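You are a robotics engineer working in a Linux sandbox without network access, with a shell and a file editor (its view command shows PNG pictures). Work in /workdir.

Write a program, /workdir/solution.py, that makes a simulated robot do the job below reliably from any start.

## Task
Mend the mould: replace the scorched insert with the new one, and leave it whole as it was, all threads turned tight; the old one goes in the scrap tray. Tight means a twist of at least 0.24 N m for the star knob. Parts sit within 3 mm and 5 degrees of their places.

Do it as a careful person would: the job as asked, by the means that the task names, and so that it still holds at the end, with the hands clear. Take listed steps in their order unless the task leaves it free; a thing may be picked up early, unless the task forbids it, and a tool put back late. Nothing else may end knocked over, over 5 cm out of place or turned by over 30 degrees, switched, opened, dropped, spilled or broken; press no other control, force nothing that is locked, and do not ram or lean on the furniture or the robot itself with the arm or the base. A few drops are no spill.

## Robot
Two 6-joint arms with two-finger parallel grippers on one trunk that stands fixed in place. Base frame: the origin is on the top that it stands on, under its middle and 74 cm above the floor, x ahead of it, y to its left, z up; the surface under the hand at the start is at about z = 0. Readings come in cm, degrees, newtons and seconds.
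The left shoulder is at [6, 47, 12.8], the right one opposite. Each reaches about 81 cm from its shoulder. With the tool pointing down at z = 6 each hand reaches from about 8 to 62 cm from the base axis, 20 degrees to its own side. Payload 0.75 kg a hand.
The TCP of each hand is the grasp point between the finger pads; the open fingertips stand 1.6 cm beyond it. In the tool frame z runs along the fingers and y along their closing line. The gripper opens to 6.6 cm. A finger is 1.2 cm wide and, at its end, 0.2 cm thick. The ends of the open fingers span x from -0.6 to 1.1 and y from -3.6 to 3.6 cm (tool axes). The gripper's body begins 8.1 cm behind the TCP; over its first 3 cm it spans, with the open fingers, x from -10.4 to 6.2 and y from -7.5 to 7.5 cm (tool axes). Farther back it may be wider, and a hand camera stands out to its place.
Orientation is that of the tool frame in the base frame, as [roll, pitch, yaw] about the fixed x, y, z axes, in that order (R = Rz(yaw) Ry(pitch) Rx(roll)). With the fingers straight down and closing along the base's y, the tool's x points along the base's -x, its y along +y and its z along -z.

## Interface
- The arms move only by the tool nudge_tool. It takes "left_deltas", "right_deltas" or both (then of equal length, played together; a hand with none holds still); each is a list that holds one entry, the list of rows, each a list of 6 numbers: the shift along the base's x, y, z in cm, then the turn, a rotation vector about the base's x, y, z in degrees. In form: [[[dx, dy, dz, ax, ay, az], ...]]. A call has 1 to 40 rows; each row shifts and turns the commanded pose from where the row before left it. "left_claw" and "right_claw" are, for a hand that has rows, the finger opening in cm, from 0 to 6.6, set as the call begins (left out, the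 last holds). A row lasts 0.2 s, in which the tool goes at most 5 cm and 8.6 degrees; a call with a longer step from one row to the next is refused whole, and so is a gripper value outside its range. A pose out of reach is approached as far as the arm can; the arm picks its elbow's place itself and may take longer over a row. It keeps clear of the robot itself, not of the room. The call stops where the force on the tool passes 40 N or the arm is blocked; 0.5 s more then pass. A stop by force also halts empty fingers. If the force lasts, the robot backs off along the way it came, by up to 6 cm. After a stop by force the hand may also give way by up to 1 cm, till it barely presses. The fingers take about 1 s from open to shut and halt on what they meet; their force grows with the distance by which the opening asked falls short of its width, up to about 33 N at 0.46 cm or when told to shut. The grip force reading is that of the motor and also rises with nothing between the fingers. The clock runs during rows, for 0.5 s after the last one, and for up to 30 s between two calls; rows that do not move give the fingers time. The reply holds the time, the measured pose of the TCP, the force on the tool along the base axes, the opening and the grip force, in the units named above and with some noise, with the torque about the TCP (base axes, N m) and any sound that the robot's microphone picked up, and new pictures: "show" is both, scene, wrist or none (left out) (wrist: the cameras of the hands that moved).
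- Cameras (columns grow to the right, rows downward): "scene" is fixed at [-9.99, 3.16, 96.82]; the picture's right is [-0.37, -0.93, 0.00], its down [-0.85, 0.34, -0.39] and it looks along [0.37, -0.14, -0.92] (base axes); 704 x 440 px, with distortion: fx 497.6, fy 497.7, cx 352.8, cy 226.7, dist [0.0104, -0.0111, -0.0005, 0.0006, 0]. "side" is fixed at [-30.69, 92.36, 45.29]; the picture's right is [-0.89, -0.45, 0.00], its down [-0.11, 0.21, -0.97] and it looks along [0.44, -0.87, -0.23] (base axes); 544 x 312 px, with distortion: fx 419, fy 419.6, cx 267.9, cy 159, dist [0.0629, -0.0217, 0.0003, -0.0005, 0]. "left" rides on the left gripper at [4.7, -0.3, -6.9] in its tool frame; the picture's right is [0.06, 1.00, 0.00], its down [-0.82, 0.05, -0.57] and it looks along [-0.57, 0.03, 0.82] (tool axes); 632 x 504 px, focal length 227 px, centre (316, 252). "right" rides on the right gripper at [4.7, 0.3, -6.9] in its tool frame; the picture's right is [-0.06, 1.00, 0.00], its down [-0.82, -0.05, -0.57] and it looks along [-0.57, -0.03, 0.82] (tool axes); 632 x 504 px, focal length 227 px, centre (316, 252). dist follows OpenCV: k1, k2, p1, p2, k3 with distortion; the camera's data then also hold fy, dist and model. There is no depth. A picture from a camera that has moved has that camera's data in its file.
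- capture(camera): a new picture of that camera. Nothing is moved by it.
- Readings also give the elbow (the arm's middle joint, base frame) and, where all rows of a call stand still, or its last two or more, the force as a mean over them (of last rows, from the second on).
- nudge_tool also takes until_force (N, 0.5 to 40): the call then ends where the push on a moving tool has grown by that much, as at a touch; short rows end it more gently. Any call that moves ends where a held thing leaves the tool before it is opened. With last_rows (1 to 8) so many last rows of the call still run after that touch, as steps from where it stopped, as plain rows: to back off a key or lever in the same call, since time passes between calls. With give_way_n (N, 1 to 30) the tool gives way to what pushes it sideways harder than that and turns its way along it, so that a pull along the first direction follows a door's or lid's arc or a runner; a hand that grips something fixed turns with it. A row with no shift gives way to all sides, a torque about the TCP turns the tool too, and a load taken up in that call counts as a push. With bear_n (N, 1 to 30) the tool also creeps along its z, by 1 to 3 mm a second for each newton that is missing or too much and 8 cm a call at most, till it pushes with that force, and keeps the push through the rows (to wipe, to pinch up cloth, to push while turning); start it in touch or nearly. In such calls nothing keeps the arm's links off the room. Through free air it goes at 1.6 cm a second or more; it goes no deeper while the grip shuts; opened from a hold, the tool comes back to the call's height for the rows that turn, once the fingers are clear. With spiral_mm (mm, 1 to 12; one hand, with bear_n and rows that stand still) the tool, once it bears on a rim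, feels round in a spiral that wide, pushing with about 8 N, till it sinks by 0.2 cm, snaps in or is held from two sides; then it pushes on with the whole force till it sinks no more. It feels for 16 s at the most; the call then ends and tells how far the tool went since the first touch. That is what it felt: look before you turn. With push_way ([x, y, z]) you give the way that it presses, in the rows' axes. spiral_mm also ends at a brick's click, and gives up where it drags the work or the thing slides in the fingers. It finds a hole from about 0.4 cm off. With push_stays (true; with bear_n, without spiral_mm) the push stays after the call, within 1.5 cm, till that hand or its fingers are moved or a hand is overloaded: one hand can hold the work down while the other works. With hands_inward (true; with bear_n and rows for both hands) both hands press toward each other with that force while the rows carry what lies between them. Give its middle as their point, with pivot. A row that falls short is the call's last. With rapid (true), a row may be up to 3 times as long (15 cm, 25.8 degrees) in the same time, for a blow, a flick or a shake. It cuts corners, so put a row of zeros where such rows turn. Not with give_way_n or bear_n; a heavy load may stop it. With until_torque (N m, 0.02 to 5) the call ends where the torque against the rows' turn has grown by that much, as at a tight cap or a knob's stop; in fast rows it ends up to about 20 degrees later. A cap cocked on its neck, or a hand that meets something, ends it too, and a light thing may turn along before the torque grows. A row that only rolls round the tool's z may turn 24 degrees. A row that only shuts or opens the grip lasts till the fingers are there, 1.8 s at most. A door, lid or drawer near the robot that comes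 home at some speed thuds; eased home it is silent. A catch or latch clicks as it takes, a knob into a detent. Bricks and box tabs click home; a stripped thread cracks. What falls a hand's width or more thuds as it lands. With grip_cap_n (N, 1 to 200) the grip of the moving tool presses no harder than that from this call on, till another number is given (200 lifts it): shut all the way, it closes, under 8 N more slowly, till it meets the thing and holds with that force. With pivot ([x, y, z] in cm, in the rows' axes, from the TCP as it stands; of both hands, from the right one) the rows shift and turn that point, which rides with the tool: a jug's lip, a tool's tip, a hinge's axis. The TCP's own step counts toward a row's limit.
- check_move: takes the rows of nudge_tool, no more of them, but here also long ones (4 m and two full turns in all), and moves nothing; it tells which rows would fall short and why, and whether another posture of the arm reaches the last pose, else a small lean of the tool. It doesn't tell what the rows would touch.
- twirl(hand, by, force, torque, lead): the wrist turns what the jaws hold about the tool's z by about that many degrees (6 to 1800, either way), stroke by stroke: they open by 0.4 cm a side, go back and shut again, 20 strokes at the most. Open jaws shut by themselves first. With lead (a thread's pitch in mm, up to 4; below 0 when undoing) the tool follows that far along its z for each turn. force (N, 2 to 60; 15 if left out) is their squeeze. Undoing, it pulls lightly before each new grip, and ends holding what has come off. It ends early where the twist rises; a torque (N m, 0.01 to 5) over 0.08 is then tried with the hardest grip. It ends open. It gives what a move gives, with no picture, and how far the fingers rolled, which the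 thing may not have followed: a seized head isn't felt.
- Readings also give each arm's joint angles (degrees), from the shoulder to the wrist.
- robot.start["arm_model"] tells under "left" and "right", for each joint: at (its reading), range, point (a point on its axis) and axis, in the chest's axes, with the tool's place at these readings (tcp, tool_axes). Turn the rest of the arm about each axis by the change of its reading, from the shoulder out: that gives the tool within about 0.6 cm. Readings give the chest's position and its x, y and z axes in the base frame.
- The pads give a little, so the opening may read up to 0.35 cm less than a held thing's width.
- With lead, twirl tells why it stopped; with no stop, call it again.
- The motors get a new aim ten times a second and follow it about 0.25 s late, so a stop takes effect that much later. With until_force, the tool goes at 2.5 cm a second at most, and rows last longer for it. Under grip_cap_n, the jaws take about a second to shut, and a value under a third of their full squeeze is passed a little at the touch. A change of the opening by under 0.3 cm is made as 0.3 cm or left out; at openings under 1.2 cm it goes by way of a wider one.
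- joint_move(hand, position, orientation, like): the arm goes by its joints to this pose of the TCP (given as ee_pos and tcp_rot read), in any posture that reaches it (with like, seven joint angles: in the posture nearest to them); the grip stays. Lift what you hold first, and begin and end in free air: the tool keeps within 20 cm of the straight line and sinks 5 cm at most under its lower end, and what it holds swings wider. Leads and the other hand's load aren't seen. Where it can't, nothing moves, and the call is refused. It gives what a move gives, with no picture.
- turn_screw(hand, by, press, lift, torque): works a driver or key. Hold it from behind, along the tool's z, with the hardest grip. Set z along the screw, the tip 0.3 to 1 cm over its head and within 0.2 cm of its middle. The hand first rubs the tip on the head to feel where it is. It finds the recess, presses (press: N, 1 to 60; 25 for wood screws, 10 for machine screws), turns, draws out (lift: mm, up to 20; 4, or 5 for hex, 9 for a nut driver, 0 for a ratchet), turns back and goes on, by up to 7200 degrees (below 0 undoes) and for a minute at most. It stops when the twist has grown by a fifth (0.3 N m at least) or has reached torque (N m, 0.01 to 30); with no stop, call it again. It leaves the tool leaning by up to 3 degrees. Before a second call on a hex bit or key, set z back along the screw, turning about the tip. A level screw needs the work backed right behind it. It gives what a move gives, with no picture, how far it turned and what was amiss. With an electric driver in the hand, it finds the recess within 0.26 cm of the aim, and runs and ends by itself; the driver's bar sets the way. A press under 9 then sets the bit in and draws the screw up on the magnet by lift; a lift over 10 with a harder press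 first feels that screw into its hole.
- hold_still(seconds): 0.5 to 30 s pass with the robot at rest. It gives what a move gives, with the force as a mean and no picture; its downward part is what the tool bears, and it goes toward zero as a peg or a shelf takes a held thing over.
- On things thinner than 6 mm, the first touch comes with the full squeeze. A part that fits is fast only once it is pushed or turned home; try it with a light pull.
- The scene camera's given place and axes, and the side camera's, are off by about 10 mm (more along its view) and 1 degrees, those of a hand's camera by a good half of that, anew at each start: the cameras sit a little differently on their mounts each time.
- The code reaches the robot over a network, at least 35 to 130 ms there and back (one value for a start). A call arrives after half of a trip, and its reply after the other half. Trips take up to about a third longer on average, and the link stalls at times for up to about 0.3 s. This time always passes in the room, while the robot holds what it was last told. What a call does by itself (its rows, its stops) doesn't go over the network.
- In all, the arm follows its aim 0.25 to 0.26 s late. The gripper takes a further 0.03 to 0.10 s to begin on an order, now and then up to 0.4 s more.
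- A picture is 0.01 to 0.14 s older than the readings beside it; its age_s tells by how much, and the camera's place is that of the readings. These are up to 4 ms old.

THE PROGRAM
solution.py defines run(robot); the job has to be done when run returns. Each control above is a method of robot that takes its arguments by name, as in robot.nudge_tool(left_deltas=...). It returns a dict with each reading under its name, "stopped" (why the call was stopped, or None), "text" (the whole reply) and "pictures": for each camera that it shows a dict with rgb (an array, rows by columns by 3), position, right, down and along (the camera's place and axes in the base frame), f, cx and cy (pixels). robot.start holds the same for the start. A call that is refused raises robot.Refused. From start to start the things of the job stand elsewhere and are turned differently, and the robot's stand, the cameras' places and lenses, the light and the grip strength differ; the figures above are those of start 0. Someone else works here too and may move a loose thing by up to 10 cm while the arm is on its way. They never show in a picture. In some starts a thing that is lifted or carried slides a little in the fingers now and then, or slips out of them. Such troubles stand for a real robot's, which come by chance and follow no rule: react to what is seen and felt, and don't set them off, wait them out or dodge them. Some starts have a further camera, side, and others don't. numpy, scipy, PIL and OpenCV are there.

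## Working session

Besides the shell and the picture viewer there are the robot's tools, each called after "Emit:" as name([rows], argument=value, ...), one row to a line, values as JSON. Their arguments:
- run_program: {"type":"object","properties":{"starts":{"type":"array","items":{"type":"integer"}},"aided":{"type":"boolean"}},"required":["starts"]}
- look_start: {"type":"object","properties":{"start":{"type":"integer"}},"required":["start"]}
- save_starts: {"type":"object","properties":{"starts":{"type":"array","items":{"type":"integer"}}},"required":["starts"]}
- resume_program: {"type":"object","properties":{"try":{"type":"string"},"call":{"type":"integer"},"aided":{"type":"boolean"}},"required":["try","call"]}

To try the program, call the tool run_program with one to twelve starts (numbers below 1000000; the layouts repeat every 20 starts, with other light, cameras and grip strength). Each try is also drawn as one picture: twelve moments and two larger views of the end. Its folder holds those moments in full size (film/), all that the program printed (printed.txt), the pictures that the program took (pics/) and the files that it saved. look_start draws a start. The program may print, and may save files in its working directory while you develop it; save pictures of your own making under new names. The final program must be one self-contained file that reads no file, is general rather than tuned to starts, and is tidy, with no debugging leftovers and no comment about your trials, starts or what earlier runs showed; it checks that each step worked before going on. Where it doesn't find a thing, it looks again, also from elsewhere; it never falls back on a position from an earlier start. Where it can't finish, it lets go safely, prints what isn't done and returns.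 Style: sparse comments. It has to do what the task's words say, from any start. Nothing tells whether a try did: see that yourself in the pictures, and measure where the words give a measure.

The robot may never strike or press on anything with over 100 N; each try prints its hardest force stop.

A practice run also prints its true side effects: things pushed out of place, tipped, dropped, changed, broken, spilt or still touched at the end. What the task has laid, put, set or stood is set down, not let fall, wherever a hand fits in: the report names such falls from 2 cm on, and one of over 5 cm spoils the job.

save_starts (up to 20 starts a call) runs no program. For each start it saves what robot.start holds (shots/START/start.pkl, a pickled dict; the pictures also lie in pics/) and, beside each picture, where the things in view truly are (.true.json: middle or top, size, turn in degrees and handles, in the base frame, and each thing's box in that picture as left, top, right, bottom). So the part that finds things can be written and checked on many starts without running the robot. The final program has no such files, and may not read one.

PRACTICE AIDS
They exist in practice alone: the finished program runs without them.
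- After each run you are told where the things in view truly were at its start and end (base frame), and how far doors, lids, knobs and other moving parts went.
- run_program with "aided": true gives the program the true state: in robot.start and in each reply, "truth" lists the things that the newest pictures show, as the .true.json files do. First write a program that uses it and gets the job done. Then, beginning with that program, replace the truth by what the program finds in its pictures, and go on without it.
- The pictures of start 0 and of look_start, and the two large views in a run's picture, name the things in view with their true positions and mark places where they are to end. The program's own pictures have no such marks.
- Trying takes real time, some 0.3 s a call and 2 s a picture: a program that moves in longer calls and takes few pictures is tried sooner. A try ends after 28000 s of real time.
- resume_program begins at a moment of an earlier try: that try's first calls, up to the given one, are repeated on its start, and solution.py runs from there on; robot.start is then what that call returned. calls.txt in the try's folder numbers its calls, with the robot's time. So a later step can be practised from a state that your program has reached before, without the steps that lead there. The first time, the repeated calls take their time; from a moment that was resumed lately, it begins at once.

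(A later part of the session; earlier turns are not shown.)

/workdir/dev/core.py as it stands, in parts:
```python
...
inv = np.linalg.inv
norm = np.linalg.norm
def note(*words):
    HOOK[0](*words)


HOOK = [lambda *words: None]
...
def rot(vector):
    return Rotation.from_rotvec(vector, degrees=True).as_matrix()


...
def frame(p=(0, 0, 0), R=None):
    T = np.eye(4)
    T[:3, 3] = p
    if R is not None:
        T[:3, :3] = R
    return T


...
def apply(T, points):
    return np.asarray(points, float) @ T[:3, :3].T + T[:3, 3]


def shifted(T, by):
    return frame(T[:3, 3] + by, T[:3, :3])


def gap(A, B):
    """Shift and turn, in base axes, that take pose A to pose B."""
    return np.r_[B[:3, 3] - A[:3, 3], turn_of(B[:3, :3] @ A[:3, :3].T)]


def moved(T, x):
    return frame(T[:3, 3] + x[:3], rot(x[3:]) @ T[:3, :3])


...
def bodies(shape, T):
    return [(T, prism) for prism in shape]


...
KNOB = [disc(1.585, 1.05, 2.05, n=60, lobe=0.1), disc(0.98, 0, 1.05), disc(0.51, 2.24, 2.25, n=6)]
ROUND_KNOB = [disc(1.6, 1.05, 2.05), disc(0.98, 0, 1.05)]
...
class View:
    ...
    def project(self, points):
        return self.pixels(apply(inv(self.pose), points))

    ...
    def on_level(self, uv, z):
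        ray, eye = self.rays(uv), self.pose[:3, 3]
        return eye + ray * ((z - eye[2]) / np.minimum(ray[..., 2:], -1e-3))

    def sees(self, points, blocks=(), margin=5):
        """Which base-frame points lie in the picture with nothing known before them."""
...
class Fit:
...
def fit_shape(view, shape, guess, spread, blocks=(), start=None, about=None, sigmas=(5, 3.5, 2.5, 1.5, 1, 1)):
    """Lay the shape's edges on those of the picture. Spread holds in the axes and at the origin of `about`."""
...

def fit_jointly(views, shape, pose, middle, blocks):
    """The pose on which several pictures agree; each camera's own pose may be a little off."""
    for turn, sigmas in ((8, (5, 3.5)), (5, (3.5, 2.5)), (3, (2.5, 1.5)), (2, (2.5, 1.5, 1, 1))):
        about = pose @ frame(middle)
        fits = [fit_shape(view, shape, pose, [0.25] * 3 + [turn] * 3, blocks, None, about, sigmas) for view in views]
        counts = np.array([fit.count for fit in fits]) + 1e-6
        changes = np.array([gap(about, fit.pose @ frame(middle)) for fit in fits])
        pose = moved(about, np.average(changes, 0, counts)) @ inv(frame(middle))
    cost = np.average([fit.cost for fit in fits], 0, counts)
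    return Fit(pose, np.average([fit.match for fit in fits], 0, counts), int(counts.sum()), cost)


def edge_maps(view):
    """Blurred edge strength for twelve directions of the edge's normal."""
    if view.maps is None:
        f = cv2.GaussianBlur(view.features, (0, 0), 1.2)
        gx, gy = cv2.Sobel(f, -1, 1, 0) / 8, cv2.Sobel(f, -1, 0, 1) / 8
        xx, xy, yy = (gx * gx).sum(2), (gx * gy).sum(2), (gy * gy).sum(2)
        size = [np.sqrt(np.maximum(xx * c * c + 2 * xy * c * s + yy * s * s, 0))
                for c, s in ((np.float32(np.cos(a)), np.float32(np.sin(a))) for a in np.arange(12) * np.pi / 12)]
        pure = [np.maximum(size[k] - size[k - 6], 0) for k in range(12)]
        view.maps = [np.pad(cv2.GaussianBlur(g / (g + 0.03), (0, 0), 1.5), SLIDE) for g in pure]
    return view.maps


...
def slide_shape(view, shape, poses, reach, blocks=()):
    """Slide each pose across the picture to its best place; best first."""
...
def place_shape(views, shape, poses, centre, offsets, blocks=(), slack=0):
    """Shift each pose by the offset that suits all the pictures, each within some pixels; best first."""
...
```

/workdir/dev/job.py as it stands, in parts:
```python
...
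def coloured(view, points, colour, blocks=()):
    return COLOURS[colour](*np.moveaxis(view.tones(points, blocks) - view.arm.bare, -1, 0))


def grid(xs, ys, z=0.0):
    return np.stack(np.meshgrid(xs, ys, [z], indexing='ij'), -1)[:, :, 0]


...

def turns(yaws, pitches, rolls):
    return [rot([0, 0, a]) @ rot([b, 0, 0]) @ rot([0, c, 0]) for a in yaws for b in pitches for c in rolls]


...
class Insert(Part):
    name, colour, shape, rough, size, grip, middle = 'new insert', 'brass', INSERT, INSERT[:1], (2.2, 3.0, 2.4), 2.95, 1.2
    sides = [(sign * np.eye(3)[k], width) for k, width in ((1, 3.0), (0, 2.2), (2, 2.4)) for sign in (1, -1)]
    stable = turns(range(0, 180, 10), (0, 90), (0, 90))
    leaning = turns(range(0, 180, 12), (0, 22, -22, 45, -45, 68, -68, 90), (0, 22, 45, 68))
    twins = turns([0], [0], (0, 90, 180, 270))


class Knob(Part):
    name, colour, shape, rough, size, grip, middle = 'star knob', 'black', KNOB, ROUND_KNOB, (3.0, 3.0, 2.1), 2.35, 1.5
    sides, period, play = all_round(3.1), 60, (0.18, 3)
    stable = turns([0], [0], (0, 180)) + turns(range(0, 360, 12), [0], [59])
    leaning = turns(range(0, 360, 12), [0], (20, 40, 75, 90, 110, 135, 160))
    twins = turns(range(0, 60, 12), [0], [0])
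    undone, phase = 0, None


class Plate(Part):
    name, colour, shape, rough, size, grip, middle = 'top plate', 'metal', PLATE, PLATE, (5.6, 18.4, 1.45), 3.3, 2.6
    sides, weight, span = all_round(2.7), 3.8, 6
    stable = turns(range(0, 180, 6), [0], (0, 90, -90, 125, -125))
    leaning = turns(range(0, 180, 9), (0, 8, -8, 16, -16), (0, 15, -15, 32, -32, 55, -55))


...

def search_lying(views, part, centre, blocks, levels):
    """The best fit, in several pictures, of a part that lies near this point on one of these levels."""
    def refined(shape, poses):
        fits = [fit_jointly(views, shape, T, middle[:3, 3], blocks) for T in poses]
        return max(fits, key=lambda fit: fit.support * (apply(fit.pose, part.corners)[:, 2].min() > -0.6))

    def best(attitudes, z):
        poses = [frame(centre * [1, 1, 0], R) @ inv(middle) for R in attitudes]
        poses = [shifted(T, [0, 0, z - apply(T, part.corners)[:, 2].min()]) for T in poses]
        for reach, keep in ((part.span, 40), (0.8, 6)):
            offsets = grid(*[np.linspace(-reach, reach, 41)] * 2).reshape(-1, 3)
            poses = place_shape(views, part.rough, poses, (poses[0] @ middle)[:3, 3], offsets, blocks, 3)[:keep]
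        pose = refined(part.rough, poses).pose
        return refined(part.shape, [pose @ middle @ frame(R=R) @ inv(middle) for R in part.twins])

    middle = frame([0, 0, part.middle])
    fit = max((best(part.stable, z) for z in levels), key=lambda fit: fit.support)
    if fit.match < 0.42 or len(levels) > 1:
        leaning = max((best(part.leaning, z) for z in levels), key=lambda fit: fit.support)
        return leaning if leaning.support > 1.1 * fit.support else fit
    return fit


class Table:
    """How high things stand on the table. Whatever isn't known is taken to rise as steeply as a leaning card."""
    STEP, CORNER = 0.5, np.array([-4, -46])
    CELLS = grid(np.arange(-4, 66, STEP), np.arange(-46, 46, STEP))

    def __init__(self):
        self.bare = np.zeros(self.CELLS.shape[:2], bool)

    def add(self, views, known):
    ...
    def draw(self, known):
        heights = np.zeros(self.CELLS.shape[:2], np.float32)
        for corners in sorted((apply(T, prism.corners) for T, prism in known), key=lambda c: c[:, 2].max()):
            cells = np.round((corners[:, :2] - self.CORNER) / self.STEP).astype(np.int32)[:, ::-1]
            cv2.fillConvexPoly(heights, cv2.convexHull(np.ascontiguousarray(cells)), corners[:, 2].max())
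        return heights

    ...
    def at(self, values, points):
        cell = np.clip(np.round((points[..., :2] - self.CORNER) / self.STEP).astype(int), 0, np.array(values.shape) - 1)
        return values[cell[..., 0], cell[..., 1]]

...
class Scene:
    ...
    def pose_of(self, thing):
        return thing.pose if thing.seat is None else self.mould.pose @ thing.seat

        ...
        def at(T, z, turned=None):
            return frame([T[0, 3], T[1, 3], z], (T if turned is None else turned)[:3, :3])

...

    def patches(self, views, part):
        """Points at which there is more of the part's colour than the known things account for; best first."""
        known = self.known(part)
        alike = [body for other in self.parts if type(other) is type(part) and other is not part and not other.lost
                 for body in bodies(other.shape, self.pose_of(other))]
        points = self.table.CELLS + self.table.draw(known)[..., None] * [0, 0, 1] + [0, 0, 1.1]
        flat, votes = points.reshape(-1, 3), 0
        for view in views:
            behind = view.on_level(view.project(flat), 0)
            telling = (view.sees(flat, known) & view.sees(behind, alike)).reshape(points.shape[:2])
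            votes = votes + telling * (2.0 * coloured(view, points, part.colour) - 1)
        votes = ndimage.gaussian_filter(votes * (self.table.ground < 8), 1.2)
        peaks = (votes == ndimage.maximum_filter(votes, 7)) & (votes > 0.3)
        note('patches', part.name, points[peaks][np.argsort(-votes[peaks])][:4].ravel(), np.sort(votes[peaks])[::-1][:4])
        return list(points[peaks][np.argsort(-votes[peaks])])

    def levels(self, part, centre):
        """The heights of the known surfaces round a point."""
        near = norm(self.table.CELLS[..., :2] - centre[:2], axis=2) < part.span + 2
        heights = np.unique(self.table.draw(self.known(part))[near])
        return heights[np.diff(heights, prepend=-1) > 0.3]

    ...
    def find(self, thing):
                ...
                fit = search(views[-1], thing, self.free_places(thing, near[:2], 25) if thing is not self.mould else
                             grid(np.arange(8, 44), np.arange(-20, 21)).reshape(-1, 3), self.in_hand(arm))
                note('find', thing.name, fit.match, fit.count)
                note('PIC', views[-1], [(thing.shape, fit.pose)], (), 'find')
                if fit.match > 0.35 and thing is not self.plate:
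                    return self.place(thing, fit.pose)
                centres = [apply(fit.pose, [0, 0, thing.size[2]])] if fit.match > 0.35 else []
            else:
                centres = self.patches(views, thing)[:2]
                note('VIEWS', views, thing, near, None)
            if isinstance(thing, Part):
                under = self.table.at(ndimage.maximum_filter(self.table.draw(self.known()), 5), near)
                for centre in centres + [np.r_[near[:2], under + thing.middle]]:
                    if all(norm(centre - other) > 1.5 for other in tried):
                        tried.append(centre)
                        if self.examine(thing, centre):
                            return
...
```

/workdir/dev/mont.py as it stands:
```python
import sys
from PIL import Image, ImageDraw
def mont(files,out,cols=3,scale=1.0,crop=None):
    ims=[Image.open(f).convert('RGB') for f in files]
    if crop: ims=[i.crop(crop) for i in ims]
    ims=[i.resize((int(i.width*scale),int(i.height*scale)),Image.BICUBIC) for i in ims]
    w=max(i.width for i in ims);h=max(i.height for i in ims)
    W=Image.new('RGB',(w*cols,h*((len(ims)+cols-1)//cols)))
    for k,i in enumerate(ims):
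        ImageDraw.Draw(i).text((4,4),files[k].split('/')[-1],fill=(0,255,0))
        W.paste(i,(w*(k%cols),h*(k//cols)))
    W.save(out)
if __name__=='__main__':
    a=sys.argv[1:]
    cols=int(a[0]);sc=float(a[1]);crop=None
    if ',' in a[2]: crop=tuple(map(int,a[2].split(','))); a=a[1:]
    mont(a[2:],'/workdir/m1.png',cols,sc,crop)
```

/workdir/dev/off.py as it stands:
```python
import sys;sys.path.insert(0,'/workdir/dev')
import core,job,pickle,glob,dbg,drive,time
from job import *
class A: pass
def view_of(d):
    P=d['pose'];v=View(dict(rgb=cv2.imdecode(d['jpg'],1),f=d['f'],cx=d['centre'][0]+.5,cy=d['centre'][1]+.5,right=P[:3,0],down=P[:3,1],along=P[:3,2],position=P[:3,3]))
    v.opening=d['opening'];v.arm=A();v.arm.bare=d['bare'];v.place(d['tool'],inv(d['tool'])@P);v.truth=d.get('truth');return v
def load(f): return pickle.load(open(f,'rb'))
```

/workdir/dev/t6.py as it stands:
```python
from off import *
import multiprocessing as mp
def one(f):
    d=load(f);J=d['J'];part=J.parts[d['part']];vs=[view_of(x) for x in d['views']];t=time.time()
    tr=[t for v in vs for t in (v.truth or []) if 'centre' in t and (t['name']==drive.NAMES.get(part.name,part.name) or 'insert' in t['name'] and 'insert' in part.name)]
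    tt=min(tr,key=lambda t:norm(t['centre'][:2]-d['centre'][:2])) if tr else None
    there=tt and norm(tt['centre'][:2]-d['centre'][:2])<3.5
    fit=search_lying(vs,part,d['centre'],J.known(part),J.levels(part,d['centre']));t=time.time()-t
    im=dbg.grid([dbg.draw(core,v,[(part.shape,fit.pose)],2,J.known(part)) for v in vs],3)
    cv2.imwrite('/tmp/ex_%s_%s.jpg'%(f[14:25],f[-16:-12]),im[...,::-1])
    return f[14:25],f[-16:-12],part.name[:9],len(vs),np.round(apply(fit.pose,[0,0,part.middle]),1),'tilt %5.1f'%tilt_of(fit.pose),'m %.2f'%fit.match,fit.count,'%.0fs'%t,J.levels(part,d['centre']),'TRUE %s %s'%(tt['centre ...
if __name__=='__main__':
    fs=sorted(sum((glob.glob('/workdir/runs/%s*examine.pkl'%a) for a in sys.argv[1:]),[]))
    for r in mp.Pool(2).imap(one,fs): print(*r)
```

```bash
cd /workdir/dev; python3 - <<'E'
import re
c=open('core.py').read()
old=c[c.index('def fit_jointly'):c.index('def edge_maps')]
new='''def fit_jointly(views, shape, pose, middle, blocks):
    """The pose on which several pictures agree; each camera's own place may be a little off."""
    about, middle = pose @ frame(middle), frame(middle)
    own = [(slide_shape(view, shape, [pose], 7, blocks) or [pose])[0] @ middle for view in views]
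    for turn, sigmas in ((8, (5, 3.5)), (5, (3.5, 2.5)), (3, (2.5, 1.5)), (2, (2.5, 1.5, 1, 1))):
        starts = [frame(T[:3, 3], about[:3, :3]) @ inv(middle) for T in own]
        fits = [fit_shape(view, shape, about @ inv(middle), [0.3] * 3 + [turn] * 3, blocks, start, about, sigmas)
                for view, start in zip(views, starts)]
        own, counts = [fit.pose @ middle for fit in fits], np.array([fit.count for fit in fits]) + 1e-6
        about = moved(about, np.average([gap(about, T) for T in own], 0, counts))
    return Fit(about @ inv(middle), np.average([fit.match for fit in fits], 0, counts), int(counts.sum()))


'''
c=c.replace(old,new);open('core.py','w').write(c)
j=open('job.py').read()
old=j[j.index('def search_lying'):j.index('class Table')]
new='''def search_lying(views, part, centre, blocks, levels):
    """The best fit, in several pictures, of a part that lies near this point on one of these levels."""
    def best_of(fits):
        return max(fits, key=lambda fit: fit.support * (apply(fit.pose, part.corners)[:, 2].min() > -0.7))

    def best(attitudes, z):
        poses = [frame(centre * [1, 1, 0], R) @ inv(middle) for R in attitudes]
        poses = [shifted(T, [0, 0, z - apply(T, part.corners)[:, 2].min()]) for T in poses]
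        for reach, keep in ((part.span, 30), (0.8, 3)):
            offsets = grid(*[np.linspace(-reach, reach, 41)] * 2).reshape(-1, 3)
            poses = place_shape(views, part.rough, poses, (poses[0] @ middle)[:3, 3], offsets, blocks, 6)[:keep]
        pose = best_of(fit_jointly(views, part.rough, T, middle[:3, 3], blocks) for T in poses).pose
        return best_of(fit_jointly(views, part.shape, pose @ middle @ frame(R=R) @ inv(middle), middle[:3, 3], blocks)
                       for R in part.twins)

    middle = frame([0, 0, part.middle])
    fit = best_of(best(attitudes, z) for z in levels for attitudes in part.stable)
    if fit.match < 0.42:
        leaning = best_of(best(attitudes, z) for z in levels for attitudes in part.leaning)
        return leaning if leaning.support > 1.1 * fit.support else fit
    return fit


'''
j=j.replace(old,new)
j=j.replace('''def turns(yaws, pitches, rolls):
    return [rot([0, 0, a]) @ rot([b, 0, 0]) @ rot([0, c, 0]) for a in yaws for b in pitches for c in rolls]
''','''def turns(yaws, pitches, rolls, spins=(0,)):
    return [rot([0, 0, a]) @ rot([b, 0, 0]) @ rot([0, c, 0]) @ rot([0, 0, d])
            for a in yaws for b in pitches for c in rolls for d in spins]
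''')
j=j.replace('''    stable = turns(range(0, 180, 10), (0, 90), (0, 90))
    leaning = turns(range(0, 180, 12), (0, 22, -22, 45, -45, 68, -68, 90), (0, 22, 45, 68))
''','''    stable = [turns(range(0, 180, 10), [pitch], [0]) for pitch in (0, 90)]
    leaning = [turns(range(0, 180, 12), pitches, (0, 22, 45, 68)) for pitches in ((0, 22, -22), (45, -45), (68, -68, 90))]
''')
j=j.replace('''KNOB, ROUND_KNOB, (3.0, 3.0, 2.1)''','''KNOB, KNOB, (3.0, 3.0, 2.1)''')
j=j.replace('''    stable = turns([0], [0], (0, 180)) + turns(range(0, 360, 12), [0], [59])
    leaning = turns(range(0, 360, 12), [0], (20, 40, 75, 90, 110, 135, 160))
    twins = turns(range(0, 60, 12), [0], [0])
''','''    stable = ([turns(range(0, 60, 10), [0], [tilt]) for tilt in (0, 180)]
              + [turns(range(0, 360, 12), [0], [tilt], [30]) for tilt in (59, 90)])
    leaning = [turns(range(0, 360, 15), [0], tilts, (0, 20, 40)) for tilts in ((20, 40), (60, 80, 100), (130, 155))]
''')
j=j.replace('''    stable = turns(range(0, 180, 6), [0], (0, 90, -90, 125, -125))
    leaning = turns(range(0, 180, 9), (0, 8, -8, 16, -16), (0, 15, -15, 32, -32, 55, -55))
''','''    stable = [turns(range(0, 180, 6), [0], rolls) for rolls in ([0], (90, -90, 125, -125))]
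    leaning = [turns(range(0, 180, 9), (0, 8, -8, 16, -16), rolls) for rolls in ((0, 15, -15), (32, -32, 55, -55))]
''')
open('job.py','w').write(j)
E
time python3 t6.py '023*/v/0'
```

```text
023_start86 0132 star knob 3 [23.7  9.9  6.7] tilt   0.5 m 0.57 270 24s [0.   2.6  5.25 6.05] TRUE [23.7, 9.3, 6.4] 0
023_start86 0195 new inser 3 [ 9.2 12.5  1.1] tilt   0.2 m 0.59 492 5s [0.] TRUE [9.3, 12.0, 1.2] 0
023_start86 0232 new inser 3 [15.  22.   1.3] tilt   0.8 m 0.56 528 5s [0.] TRUE [15.1, 21.4, 1.2] 0
023_start87 0131 star knob 3 [ 11.7 -38.8   1.5] tilt  85.6 m 0.18 366 22s [0.] --
023_start87 0137 star knob 3 [15.5 -5.4  2.3] tilt  90.1 m 0.37 274 46s [0.  2.4] --
023_start87 0145 star knob 3 [ 11.9 -26.1   4.3] tilt  63.1 m 0.24 340 69s [0.  0.4 2.8] --
023_start87 0156 star knob 3 [13.9 40.6  1.6] tilt  84.5 m 0.20 351 22s [0.] --
023_start87 0168 star knob 3 [11.5 38.   1.2] tilt  82.6 m 0.23 370 23s [0.] --
023_start87 0177 star knob 3 [ 59.9 -44.7   1. ] tilt  69.1 m 0.18 356 22s [0.] --
023_start88 0146 new inser 3 [ 18.3 -27.    1.1] tilt   0.6 m 0.62 528 6s [0.] TRUE [18.4, -26.9, 1.2] 0
023_start88 0188 star knob 3 [11.5 38.9  2.1] tilt  65.2 m 0.18 362 21s [0.] --
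023_start88 0195 star knob 3 [23.3 23.8  1.6] tilt   0.5 m 0.52 298 6s [0.] TRUE [23.1, 23.8, 1.2] 0
023_start88 0201 star knob 3 [22.  22.3  2. ] tilt  93.2 m 0.13 332 22s [0.] --
023_start88 0209 star knob 3 [11.1 38.5  1.4] tilt  83.3 m 0.18 378 23s [0.] --
023_start88 0216 star knob 3 [13.6 41.   1.7] tilt  89.8 m 0.15 403 21s [0.] --
023_start89 0132 star knob 1 [63.9 39.7  1.8] tilt  64.9 m 0.19 95 7s [0.] --
023_start89 0138 star knob 3 [25.9 15.7  1.7] tilt   0.3 m 0.60 286 5s [0.] --
023_start89 0176 new inser 3 [ 18.4 -18.9   1.2] tilt   0.6 m 0.57 528 4s [0.] TRUE [18.8, -18.6, 1.2] 0
023_start89 0216 new inser 3 [ 28.9 -22.    1.2] tilt   1.0 m 0.57 492 4s [0.] TRUE [29.1, -21.7, 1.2] 0
023_start90 0136 star knob 3 [14.8 41.4  1.4] tilt 102.8 m 0.16 377 20s [0.] --
023_start90 0142 star knob 3 [23.4 26.9  1.8] tilt   0.8 m 0.56 278 6s [0.] TRUE [22.7, 26.6, 1.2] 0
023_start90 0148 star knob 3 [23.2 26.9  1.8] tilt   0.7 m 0.56 278 7s [0.] TRUE [22.7, 26.6, 1.2] 0
023_start90 0217 new inser 3 [24.1 -0.8  6.3] tilt   0.8 m 0.60 436 18s [0.   2.6  5.25 7.3 ] TRUE [23.8, -0.8, 6.4] 0
023_start91 0131 star knob 3 [28.6  7.4  6.8] tilt   0.2 m 0.60 300 25s [0.   2.6  5.25 7.33] TRUE [28.3, 7.6, 6.4] 0
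023_start91 0168 star knob 3 [37.9 18.5  1.9] tilt  87.7 m 0.41 373 25s [0.] TRUE [37.3, 18.4, 1.5] 90
023_start91 0199 star knob 3 [38.3 18.   1.7] tilt   0.2 m 0.59 299 9s [0.] TRUE [38.0, 18.1, 1.2] 0
023_start91 0232 star knob 3 [38.  18.3  1.8] tilt  56.7 m 0.53 340 8s [0.] TRUE [37.4, 18.2, 1.4] 59
023_start91 0262 star knob 3 [38.  20.   1.7] tilt   0.1 m 0.59 275 7s [0.] TRUE [37.7, 20.0, 1.2] 0
023_start91 0292 star knob 3 [38.4 19.4  1.9] tilt  57.3 m 0.49 346 7s [0.] TRUE [38.1, 19.2, 1.4] 59
023_start91 0326 star knob 3 [37.8 19.7  1.8] tilt   0.0 m 0.58 290 8s [0.] TRUE [37.6, 19.8, 1.2] 0
023_start91 0345 star knob 3 [37.8 19.7  1.7] tilt   0.0 m 0.57 294 9s [0.] TRUE [37.6, 19.8, 1.2] 0
023_start91 0375 star knob 3 [37.5 21.5  1.9] tilt  87.4 m 0.44 375 7s [0.] TRUE [37.2, 22.0, 1.5] 90
023_start91 0406 star knob 3 [36.9 22.5  1.7] tilt   0.2 m 0.57 289 7s [0.] TRUE [36.6, 22.6, 1.2] 0
023_start91 0441 star knob 3 [36.9 23.5  1.9] tilt  89.0 m 0.47 367 6s [0.] TRUE [37.1, 23.6, 1.5] 90
023_start91 0473 star knob 3 [36.9 23.   1.7] tilt   0.4 m 0.58 283 6s [0.] TRUE [36.6, 23.1, 1.2] 0
023_start91 0503 star knob 3 [36.1 23.4  1.8] tilt  88.9 m 0.46 368 7s [0.] TRUE [36.0, 23.8, 1.5] 90
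023_start91 0535 star knob 3 [37.6 24.2  1.7] tilt   0.3 m 0.61 289 6s [0.] TRUE [37.3, 24.2, 1.2] 0
023_start91 0570 star knob 3 [38.2 22.2  1.7] tilt  57.0 m 0.49 334 7s [0.] TRUE [37.9, 22.0, 1.4] 59
023_start91 0603 star knob 3 [38.  21.2  1.7] tilt   0.1 m 0.61 298 8s [0.] TRUE [37.7, 21.2, 1.2] 0
023_start91 0641 new inser 3 [11.5 10.2  1.2] tilt   0.3 m 0.60 528 5s [0.] TRUE [11.3, 10.4, 1.2] 0
023_start91 0683 new inser 2 [ 7.3 10.4  1.4] tilt   0.2 m 0.62 300 3s [0.] TRUE [7.1, 10.8, 1.2] 0
023_start93 0131 new inser 3 [ 45.7 -16.2   1.2] tilt   0.1 m 0.67 522 4s [0.] TRUE [45.9, -16.0, 1.2] 0
023_start93 0171 star knob 3 [29.9 11.9  1.7] tilt   0.7 m 0.58 282 10s [0.  2.6] TRUE [30.2, 11.9, 1.2] 0
023_start93 0187 star knob 3 [29.9 11.9  1.7] tilt   0.8 m 0.57 275 14s [0.   2.6  5.25] TRUE [30.2, 11.9, 1.2] 0
023_start93 0224 star knob 3 [30.3 18.4  2. ] tilt  88.4 m 0.43 372 5s [0.] TRUE [31.1, 18.5, 1.5] 90
023_start93 0255 star knob 3 [27.9 18.4  1.8] tilt   0.9 m 0.60 285 5s [0.] TRUE [28.3, 18.4, 1.2] 0
real	5m13.483s
user	10m10.051s
sys	0m4.008s
```

```bash
cd /workdir; python3 dev/mont.py 1 0.5 /tmp/ex_023_start87_0137.jpg /tmp/ex_023_start91_0168.jpg; grep -n "lay\|patches" runs/023_start87/log.txt | cut -c1-200; tail -20 runs/023_start87/printed.txt
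```

```text
62: 110   222 lay star knob [17.12 -5.78  2.4   0.04 -0.09  2.71] tilt 0.10 level 2.40
73: 125   246 patches star knob [ 10.  -39.5   1.1  10.5 -40.    1.1  59.5  11.    1.1   9.5 -24.5   1.1] [1.   1.   0.86 0.76]
92: 139   316 patches star knob [  9.5 -39.5   1.1   9.5 -25.    1.1   2.    0.    1.1  18.5  -8.5   1.1] [2.   1.52 0.73 0.36]
103: 147   355 patches star knob [ 10.5 -38.5   1.1   9.5 -25.    1.1   2.    0.    1.1] [2.41 1.24 0.73]
107: 150   363 patches star knob [ 10.5 -38.5   1.1  12.   41.    1.1  12.5  41.5   1.1   3.5  38.    1.1] [2.41 1.   1.   1.  ]
119: 159   401 patches star knob [ 10.5 -39.    1.1   9.5 -25.    1.1  59.  -44.    1.1  12.   41.    1.1] [3.29 1.06 1.   1.  ]
123: 162   409 patches star knob [ 10.5 -39.    1.1  10.   38.    1.1  12.5  40.5   1.1   9.5 -25.    1.1] [3.29 1.98 1.97 1.06]
135: 171   446 patches star knob [ 10.5 -39.    1.1  59.  -44.    1.1  10.   38.    1.1  12.5  40.5   1.1] [4.25 2.   1.98 1.97]
147:    lay(J,part,rng,note,mode==0);note('--- recover');J.recover()
```

View /workdir/m1.png

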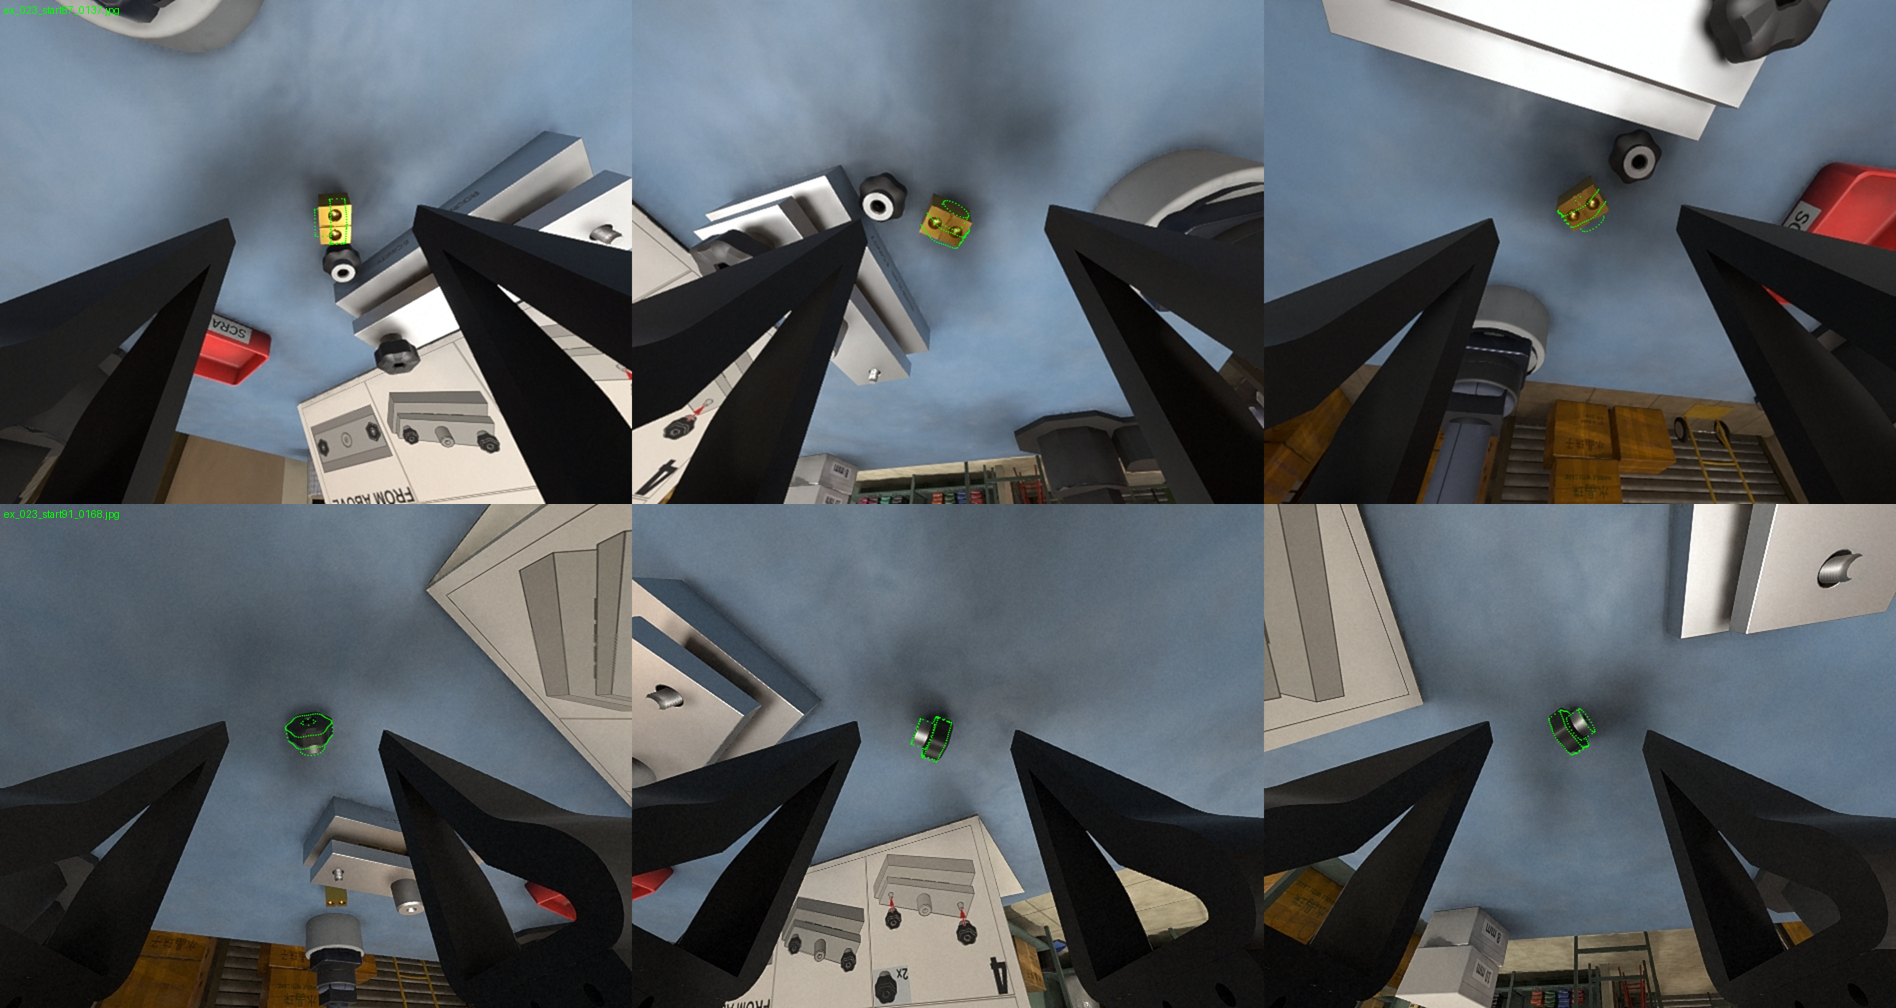

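```bash
cd /workdir; sed -n 125,160p runs/023_start87/log.txt | cut -c1-220; ls runs/023_start87 runs/023_start87/film; tail -12 runs/023_start87/calls.txt | cut -c1-250; python3 dev/mont.py 2 1 $(ls runs/023_start87/film/* | tail -4)
```

```text
 164   419 glimpse left [ 0.48  0.28 -0.05  2.73 -0.57 -4.25] change [0. 0. 0. 0. 0. 0.] 0.00 0
 164   419 travel left [13.01 37.67 12.25] [ 8.78 40.74 14.38] yaw -66.09 z 13.58 1 [15.21 14.08 20.1  15.08]
 166   425 glimpse left [ 0.61  0.44  0.17  2.97 -0.51 -4.49] change [ 0.13  0.16  0.22  0.24  0.06 -0.24] 0.46 638
 166   425 travel left [ 8.76 40.94 14.69] [ 8.23 35.58 12.28] yaw 53.91 z 13.56 1 [15.25 19.58 14.56 15.06]
 168   432 glimpse left [ 0.61  0.44  0.17  2.97 -0.51 -4.49] change [0. 0. 0. 0. 0. 0.] 0.00 0
 168   432 examine star knob [10.  38.   1.1] [ 11.35  36.94   1.51 -87.    71.22 132.82] 80.36 0.13 369
      true-fit [  8.75 -45.87  -0.51] true [19.5, -7.7, 1.2] yaw 88.00 tilt 180 fit tilt 80.36 mould [26. -1.] -0.00
 168   432 travel left [ 8.25 35.63 12.51] [18. 33. 20.] yaw -30.00 z 12.51 0 [12.51 13.01 13.51 14.01]
 169   443 travel right [ 17.79 -33.    20.15] [ 21. -22.  28.] yaw -0.00 z 20.15 0 [20.15 20.65 21.15 21.65]
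 171   446 glimpse right [-0.01 -0.16  0.27  1.    0.13 -1.35] change [ 0.01  0.01 -0.06 -0.11 -0.46 -0.02] 0.48 546
 171   446 patches star knob [ 10.5 -39.    1.1  59.  -44.    1.1  10.   38.    1.1  12.5  40.5   1.1] [4.25 2.   1.98 1.97]
 171   446 travel right [ 20.84 -21.92  28.  ] [ 60.35 -41.32  12.82] yaw -116.76 z 18.11 0 [18.11 21.08 21.58]
 173   453 glimpse right [-0.01 -0.16  0.27  1.    0.13 -1.35] change [0. 0. 0. 0. 0. 0.] 0.00 0
 173   453 travel right [ 60.36 -41.54  13.14] [ 56.   -44.17  10.18] yaw 3.24 z 12.28 0 [12.28 14.99 13.28 13.78]
 175   459 glimpse right [-0.01 -0.16  0.27  1.    0.13 -1.35] change [0. 0. 0. 0. 0. 0.] 0.00 0
 175   459 travel right [ 55.72 -44.12   9.64] [ 60.64 -46.51  16.35] yaw 123.24 z 15.55 0 [15.55 16.05 16.74 17.05]
 177   465 glimpse right [-0.03 -0.17  0.28  1.02  0.28 -1.07] change [-0.03 -0.01  0.02  0.02  0.15  0.28] 0.03 630
 177   465 examine star knob [ 59.  -44.    1.1] [ 58.81 -42.78   0.96  42.24  37.26 -46.48] 54.64 0.13 336
      true-fit [-33.03  34.98   4.67] true [26.0, -8.4, 6.3] yaw -90.00 tilt 0 fit tilt 54.64 mould [26. -1.] -0.00
 177   465 travel right [ 60.47 -46.47  16.12] [30. -8. 28.] yaw -0.00 z 22.81 0 [22.81 25.3  27.13 27.63]
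 177   465 FAILED Traceback (most recent call last):
  File "/workdir/dev/mess.py", line 43, in practise
    lay(J,part,rng,note,mode==0);note('--- recover');J.recover()
                                                     ~~~~~~~~~^^
  File "/workdir/dev/mess.py", line 33, in recover2
    return recover(J)
  File "/workdir/dev/job.py", line 715, in recover
    self.find(thing)
    ~~~~~~~~~^^^^^^^
  File "/workdir/dev/job.py", line 454, in find
    view = self.look_from(arm, hand_down(point, 0))
  File "/workdir/dev/job.py", line 379, in look_from
    self.travel(arm, pose)
    ~~~~~~~~~~~^^^^^^^^^^^
  File "/workdir/dev/job.py", line 295, in travel
    if not arm.go(*lift, *(at(T, z) for T in route), *drop, goal, speed=2.0 if arm.held else 3.0):
runs/023_start87:
calls.txt
film
film.png
learn.txt
log.txt
pics
printed.txt
rc20_121.pkl
solution.py
tr20_177.pkl
v

runs/023_start87/film:
00_0s.png
01_17s.png
02_53s.png
03_85s.png
04_105s.png
05_127s.png
06_160s.png
07_187s.png
08_226s.png
09_280s.png
10_397s.png
11_465s.png
166 425.1 s nudge_tool
167 431.0 s nudge_tool
168 431.8 s nudge_tool
169 443.1 s nudge_tool
170 445.4 s nudge_tool
171 446.2 s nudge_tool
172 452.5 s nudge_tool
173 453.2 s nudge_tool
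174 458.0 s nudge_tool
175 458.7 s nudge_tool
176 463.9 s nudge_tool
177 464.6 s nudge_tool
```

View /workdir/m1.png

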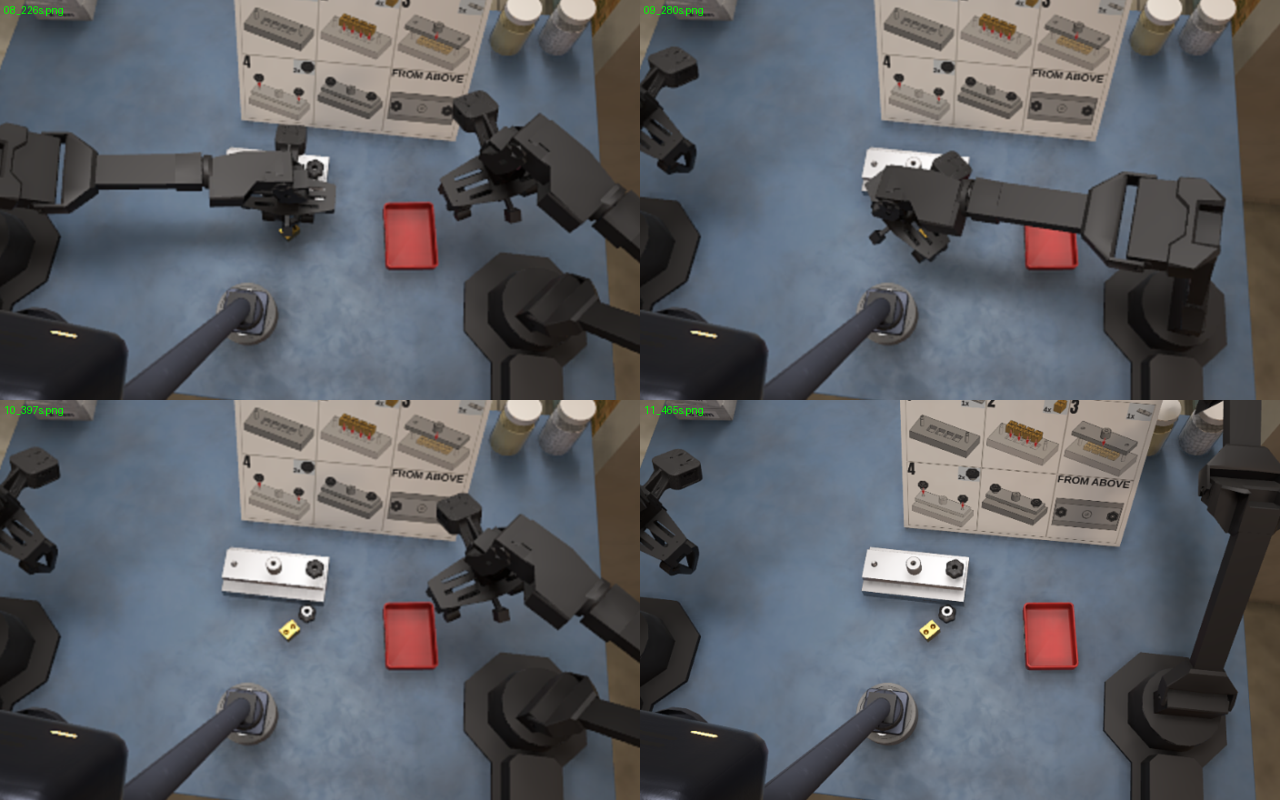

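```bash
cd /workdir/dev; python3 - <<'E'
j=open('job.py').read()
old=j[j.index('    def patches'):j.index('    def levels')]
new='''    def patches(self, views, part, near):
        """Points at which there is more to see than the known things account for; the likeliest first."""
        known = self.known(part)
        alike = [body for other in self.parts if type(other) is type(part) and other is not part and not other.lost
                 for body in bodies(other.shape, self.pose_of(other))]
        cells, heights = self.table.CELLS, self.table.heights(known)
        points, votes = (cells + self.table.draw(known)[..., None] * [0, 0, 1] + [0, 0, 1.1]).reshape(-1, 3), 0
        for view in views:
            behind = view.on_level(view.project(points), 0)
            odd = (self.table.at(heights, behind) == 0) & ~coloured(view, points, 'bare')
            telling = view.sees(points, known) & view.sees(behind, alike)
            votes = votes + telling * np.where(coloured(view, points, part.colour), 1, np.where(odd, 0.7, -1))
        distance = norm(cells[..., :2] - near[:2], axis=2)
        votes = ndimage.gaussian_filter(votes.reshape(distance.shape) * (self.table.ground < 1.5), 1.0) / len(views) ** 0.5
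        peaks = (votes == ndimage.maximum_filter(votes, 7)) & (votes > 0.35) & (distance < 32)
        order = np.argsort((distance / 20 - votes)[peaks])
        note('patches', part.name, points[peaks.ravel()][order][:4].ravel(), votes[peaks][order][:4])
        return list(points[peaks.ravel()][order])

'''
j=j.replace(old,new).replace("self.patches(views, thing)[:2]","self.patches(views, thing, near)[:2]")
open('job.py','w').write(j)
E
cat > t7.py <<'E'
from off import *
import multiprocessing as mp
def one(f):
    d=load(f);J=d['J'];part=J.parts[d['part']];vs=[view_of(x) for x in d['views']];out=[]
    core.HOOK[0]=lambda *a:out.append(a)
    J.patches(vs,part,d['centre']);a=out[-1]
    tr={tuple(t['centre']) for v in vs for t in (v.truth or []) if 'centre' in t and (t['name']==part.name or 'insert' in t['name'] and part.name==t['name'])}
    return f[14:25],f[-16:-12],part.name[:9],len(vs),'near',np.round(d['centre'][:2]),[tuple(map(float,np.round(np.r_[p,v],1))) for p,v in zip(a[2].reshape(-1,3),a[3])],'TRUE',tr
if __name__=='__main__':
    fs=sorted(sum((glob.glob('/workdir/runs/%s*patches.pkl'%a) for a in sys.argv[1:]),[]))
    for r in mp.Pool(2).imap(one,fs): print(*r)
E
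time python3 t7.py '023*/v/0' '022*/v/0' '020*/v/0'
```

```text
022_start78 0639 star knob 2 near [31. 11.] [(30.5, 11.5, 6.4, 1.3), (28.5, -3.5, 6.4, 0.5)] TRUE {(31.0, 11.6, 6.4), (31.2, -3.2, 6.3)}
022_start78 0670 star knob 2 near [31. 11.] [(30.5, 11.5, 6.4, 1.4), (28.5, -3.5, 6.4, 0.7), (40.0, -11.0, 1.1, 0.4)] TRUE {(31.0, 11.6, 6.4), (31.2, -3.2, 6.3)}
022_start78 0703 star knob 2 near [31. 11.] [(30.5, 11.5, 6.4, 1.3), (28.5, -3.5, 6.4, 0.8), (40.0, -11.5, 1.1, 0.4)] TRUE {(31.0, 11.6, 6.4), (31.2, -3.2, 6.3)}
022_start78 0773 star knob 2 near [31. 11.] [(31.0, 11.0, 7.2, 1.4), (28.5, -3.5, 6.4, 0.7), (39.5, -11.0, 1.1, 0.4)] TRUE {(31.0, 11.6, 6.4), (31.2, -3.2, 6.3)}
023_start86 0126 star knob 2 near [24. 12.] [(23.0, 10.5, 6.4, 0.8), (11.0, 39.0, 1.1, 0.6)] TRUE {(23.7, 9.3, 6.4), (26.0, -3.4, 6.3)}
023_start86 0189 new inser 1 near [ 9. 11.] [(9.5, 12.5, 1.1, 1.0), (3.0, 2.5, 1.1, 0.7), (4.5, -2.5, 1.1, 0.7), (25.0, 12.5, 6.4, 0.7)] TRUE set()
023_start86 0226 new inser 2 near [17. 19.] [(15.5, 22.0, 1.1, 1.4), (26.5, 12.0, 7.2, 0.5), (26.5, 9.5, 6.4, 0.5), (4.5, 1.0, 1.1, 0.6)] TRUE set()
023_start87 0125 star knob 1 near [15. -6.] [(19.0, -8.5, 1.1, 0.9), (26.0, -5.0, 6.4, 0.7), (24.5, -2.0, 8.4, 0.6), (9.5, -24.5, 1.1, 0.9)] TRUE {(19.5, -7.7, 1.2), (26.0, -8.4, 6.3)}
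023_start87 0139 star knob 2 near [15. -6.] [(19.0, -8.5, 1.1, 1.2), (9.5, -24.5, 1.1, 1.2), (2.5, 3.5, 1.1, 0.8), (27.0, -4.5, 6.4, 0.5)] TRUE {(19.5, -7.7, 1.2), (26.0, -8.4, 6.3)}
023_start87 0147 star knob 3 near [15. -6.] [(18.5, -8.0, 1.1, 1.4), (9.5, -24.5, 1.1, 0.9), (2.5, 3.5, 1.1, 0.6), (12.5, -31.0, 3.9, 0.4)] TRUE {(19.5, -7.7, 1.2), (26.0, -8.4, 6.3)}
023_start87 0150 star knob 4 near [15. -6.] [(18.5, -8.0, 1.1, 1.6), (3.0, 3.5, 1.1, 0.4)] TRUE {(19.5, -7.7, 1.2), (26.0, -8.4, 6.3)}
023_start87 0159 star knob 5 near [15. -6.] [(19.0, -8.0, 1.1, 1.8), (3.0, 3.5, 1.1, 0.7), (9.5, -25.0, 1.1, 0.6)] TRUE {(19.5, -7.7, 1.2), (26.0, -8.4, 6.3)}
023_start87 0162 star knob 6 near [15. -6.] [(19.0, -8.0, 1.1, 2.0), (3.0, 3.5, 1.1, 0.6), (9.5, -25.0, 1.1, 0.6)] TRUE {(19.5, -7.7, 1.2), (26.0, -8.4, 6.3)}
023_start87 0171 star knob 7 near [15. -6.] [(19.0, -8.0, 1.1, 2.1), (3.0, 3.5, 1.1, 0.6), (9.5, -25.0, 1.1, 0.4)] TRUE {(19.5, -7.7, 1.2), (26.0, -8.4, 6.3)}
023_start88 0140 new inser 2 near [ 16. -28.] [(18.0, -27.5, 1.1, 1.4), (37.5, -33.0, 3.9, 0.7), (42.5, -27.0, 1.1, 0.5), (40.0, -34.0, 1.1, 0.5)] TRUE set()
023_start88 0182 star knob 2 near [20. 20.] [(24.0, 23.5, 1.1, 1.4), (12.0, 38.5, 1.1, 1.2), (12.5, 39.0, 1.1, 1.2), (6.5, 37.0, 1.1, 0.9)] TRUE {(31.0, -8.4, 6.3), (23.1, 23.8, 1.2)}
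023_start88 0203 star knob 3 near [20. 20.] [(24.0, 23.5, 1.1, 1.7), (11.0, 38.0, 1.1, 1.3), (5.5, 37.0, 1.1, 1.1), (32.5, 7.5, 6.4, 0.6)] TRUE {(31.0, -8.4, 6.3), (23.1, 23.8, 1.2)}
023_start88 0218 star knob 4 near [20. 20.] [(24.0, 24.0, 1.1, 1.9), (12.5, 39.5, 1.1, 1.4), (8.0, 37.0, 1.1, 1.3), (32.5, 7.5, 6.4, 0.5)] TRUE {(31.0, -8.4, 6.3), (23.1, 23.8, 1.2)}
023_start88 0220 star knob 5 near [20. 20.] [(24.0, 24.0, 1.1, 1.7), (12.5, 39.5, 1.1, 1.5), (6.5, 37.0, 1.1, 1.4), (32.0, 7.0, 6.4, 0.6)] TRUE {(31.0, -8.4, 6.3), (23.1, 23.8, 1.2)}
023_start88 0222 star knob 6 near [20. 20.] [(23.5, 24.0, 1.1, 1.9), (12.5, 39.5, 1.1, 1.6), (2.5, 3.0, 1.1, 0.7), (32.5, 7.0, 6.4, 0.4)] TRUE {(31.0, -8.4, 6.3), (23.1, 23.8, 1.2)}
023_start88 0224 star knob 7 near [20. 20.] [(23.5, 24.0, 1.1, 2.1), (12.5, 39.5, 1.1, 1.5), (2.5, 3.0, 1.1, 0.7), (2.0, 37.5, 1.1, 0.5)] TRUE {(31.0, -8.4, 6.3), (23.1, 23.8, 1.2)}
023_start88 0226 star knob 8 near [20. 20.] [(23.5, 24.0, 1.1, 2.2), (12.0, 39.0, 1.1, 1.7), (15.5, 43.0, 1.1, 1.7), (3.0, 3.0, 1.1, 0.7)] TRUE {(31.0, -8.4, 6.3), (23.1, 23.8, 1.2)}
023_start88 0228 star knob 9 near [20. 20.] [(23.5, 24.0, 1.1, 2.4), (11.0, 38.0, 1.1, 1.8), (13.5, 40.5, 1.1, 1.9), (15.5, 43.0, 1.1, 1.8)] TRUE {(31.0, -8.4, 6.3), (23.1, 23.8, 1.2)}
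023_start88 0230 star knob 10 near [20. 20.] [(23.5, 24.0, 1.1, 2.6), (11.0, 38.0, 1.1, 1.8), (13.5, 40.5, 1.1, 1.8), (15.5, 43.0, 1.1, 1.8)] TRUE {(31.0, -8.4, 6.3), (23.1, 23.8, 1.2)}
023_start88 0232 star knob 11 near [20. 20.] [(23.5, 23.5, 1.1, 2.7), (11.0, 38.0, 1.1, 1.7), (13.5, 40.5, 1.1, 1.7), (15.5, 43.0, 1.1, 1.7)] TRUE {(31.0, -8.4, 6.3), (23.1, 23.8, 1.2)}
023_start88 0235 star knob 12 near [20. 20.] [(23.5, 24.0, 1.1, 2.9), (11.0, 38.0, 1.1, 1.6), (13.5, 40.5, 1.1, 1.6), (15.5, 43.0, 1.1, 1.6)] TRUE {(31.0, -8.4, 6.3), (23.1, 23.8, 1.2)}
023_start88 0237 star knob 13 near [20. 20.] [(23.5, 24.0, 1.1, 3.0), (11.0, 38.0, 1.1, 1.5), (13.5, 40.5, 1.1, 1.5), (15.5, 43.0, 1.1, 1.5)] TRUE {(31.0, -8.4, 6.3), (23.1, 23.8, 1.2)}
023_start88 0239 star knob 14 near [20. 20.] [(23.5, 24.0, 1.1, 3.2), (11.0, 38.0, 1.1, 1.5), (13.5, 40.5, 1.1, 1.5), (15.5, 43.0, 1.1, 1.5)] TRUE {(31.0, -8.4, 6.3), (23.1, 23.8, 1.2)}
023_start89 0130 star knob 2 near [24. 13.] [(26.5, 16.0, 1.1, 1.3), (22.5, -7.0, 6.4, 0.6), (19.0, -7.0, 6.4, 0.4), (12.5, 39.5, 1.1, 0.6)] TRUE {(26.0, 16.0, 1.2), (21.0, -8.4, 6.3)}
023_start89 0170 new inser 2 near [ 18. -20.] [(18.5, -19.0, 1.1, 1.4), (20.5, -1.5, 8.6, 0.5), (20.5, 3.0, 6.4, 0.5)] TRUE set()
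023_start89 0210 new inser 2 near [ 27. -22.] [(29.0, -22.0, 1.1, 1.4), (23.0, 3.0, 6.4, 0.4)] TRUE set()
023_start90 0130 star knob 2 near [24. 25.] [(23.0, 27.0, 1.1, 1.3), (13.0, 40.0, 1.1, 1.0), (13.5, 40.5, 1.1, 1.0), (14.0, 41.0, 1.1, 1.0)] TRUE {(22.7, 26.6, 1.2), (26.0, -3.4, 6.3)}
023_start90 0211 new inser 2 near [23.  0.] [] TRUE set()
023_start91 0125 star knob 2 near [30. 10.] [(28.5, 7.0, 6.4, 1.2), (30.5, 6.5, 3.7, 1.2)] TRUE {(28.3, 7.6, 6.4), (26.0, -3.5, 6.3)}
023_start91 0339 star knob 2 near [39. 20.] [(38.0, 19.5, 1.1, 1.4)] TRUE {(37.6, 19.8, 1.2), (26.0, -3.5, 6.3)}
023_start91 0635 new inser 1 near [ 9. 10.] [(12.0, 10.0, 1.1, 1.0), (3.0, 1.5, 1.1, 0.7), (4.0, -2.5, 1.1, 0.7), (25.0, 11.5, 6.4, 0.7)] TRUE set()
023_start91 0679 new inser 1 near [ 7. 12.] [(8.0, 10.0, 1.1, 1.0), (3.5, -2.0, 1.1, 0.7), (3.5, -2.5, 1.1, 0.7), (25.0, 11.5, 6.4, 0.7)] TRUE set()
023_start93 0125 new inser 2 near [ 48. -17.] [(46.0, -16.0, 1.1, 1.4)] TRUE set()
023_start93 0165 star knob 2 near [32. 12.] [(30.0, 12.0, 1.1, 1.4), (32.0, -6.5, 6.4, 0.7), (29.0, -6.5, 6.4, 0.4)] TRUE {(31.0, -8.4, 6.3), (30.2, 11.9, 1.2)}
023_start93 0181 star knob 2 near [31. 12.] [(30.0, 11.5, 1.1, 1.4), (29.0, -6.5, 6.4, 0.8), (31.5, -6.5, 6.4, 0.6)] TRUE {(31.0, -8.4, 6.3), (30.2, 11.9, 1.2)}
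real	0m29.351s
user	0m56.166s
sys	0m1.072s
```

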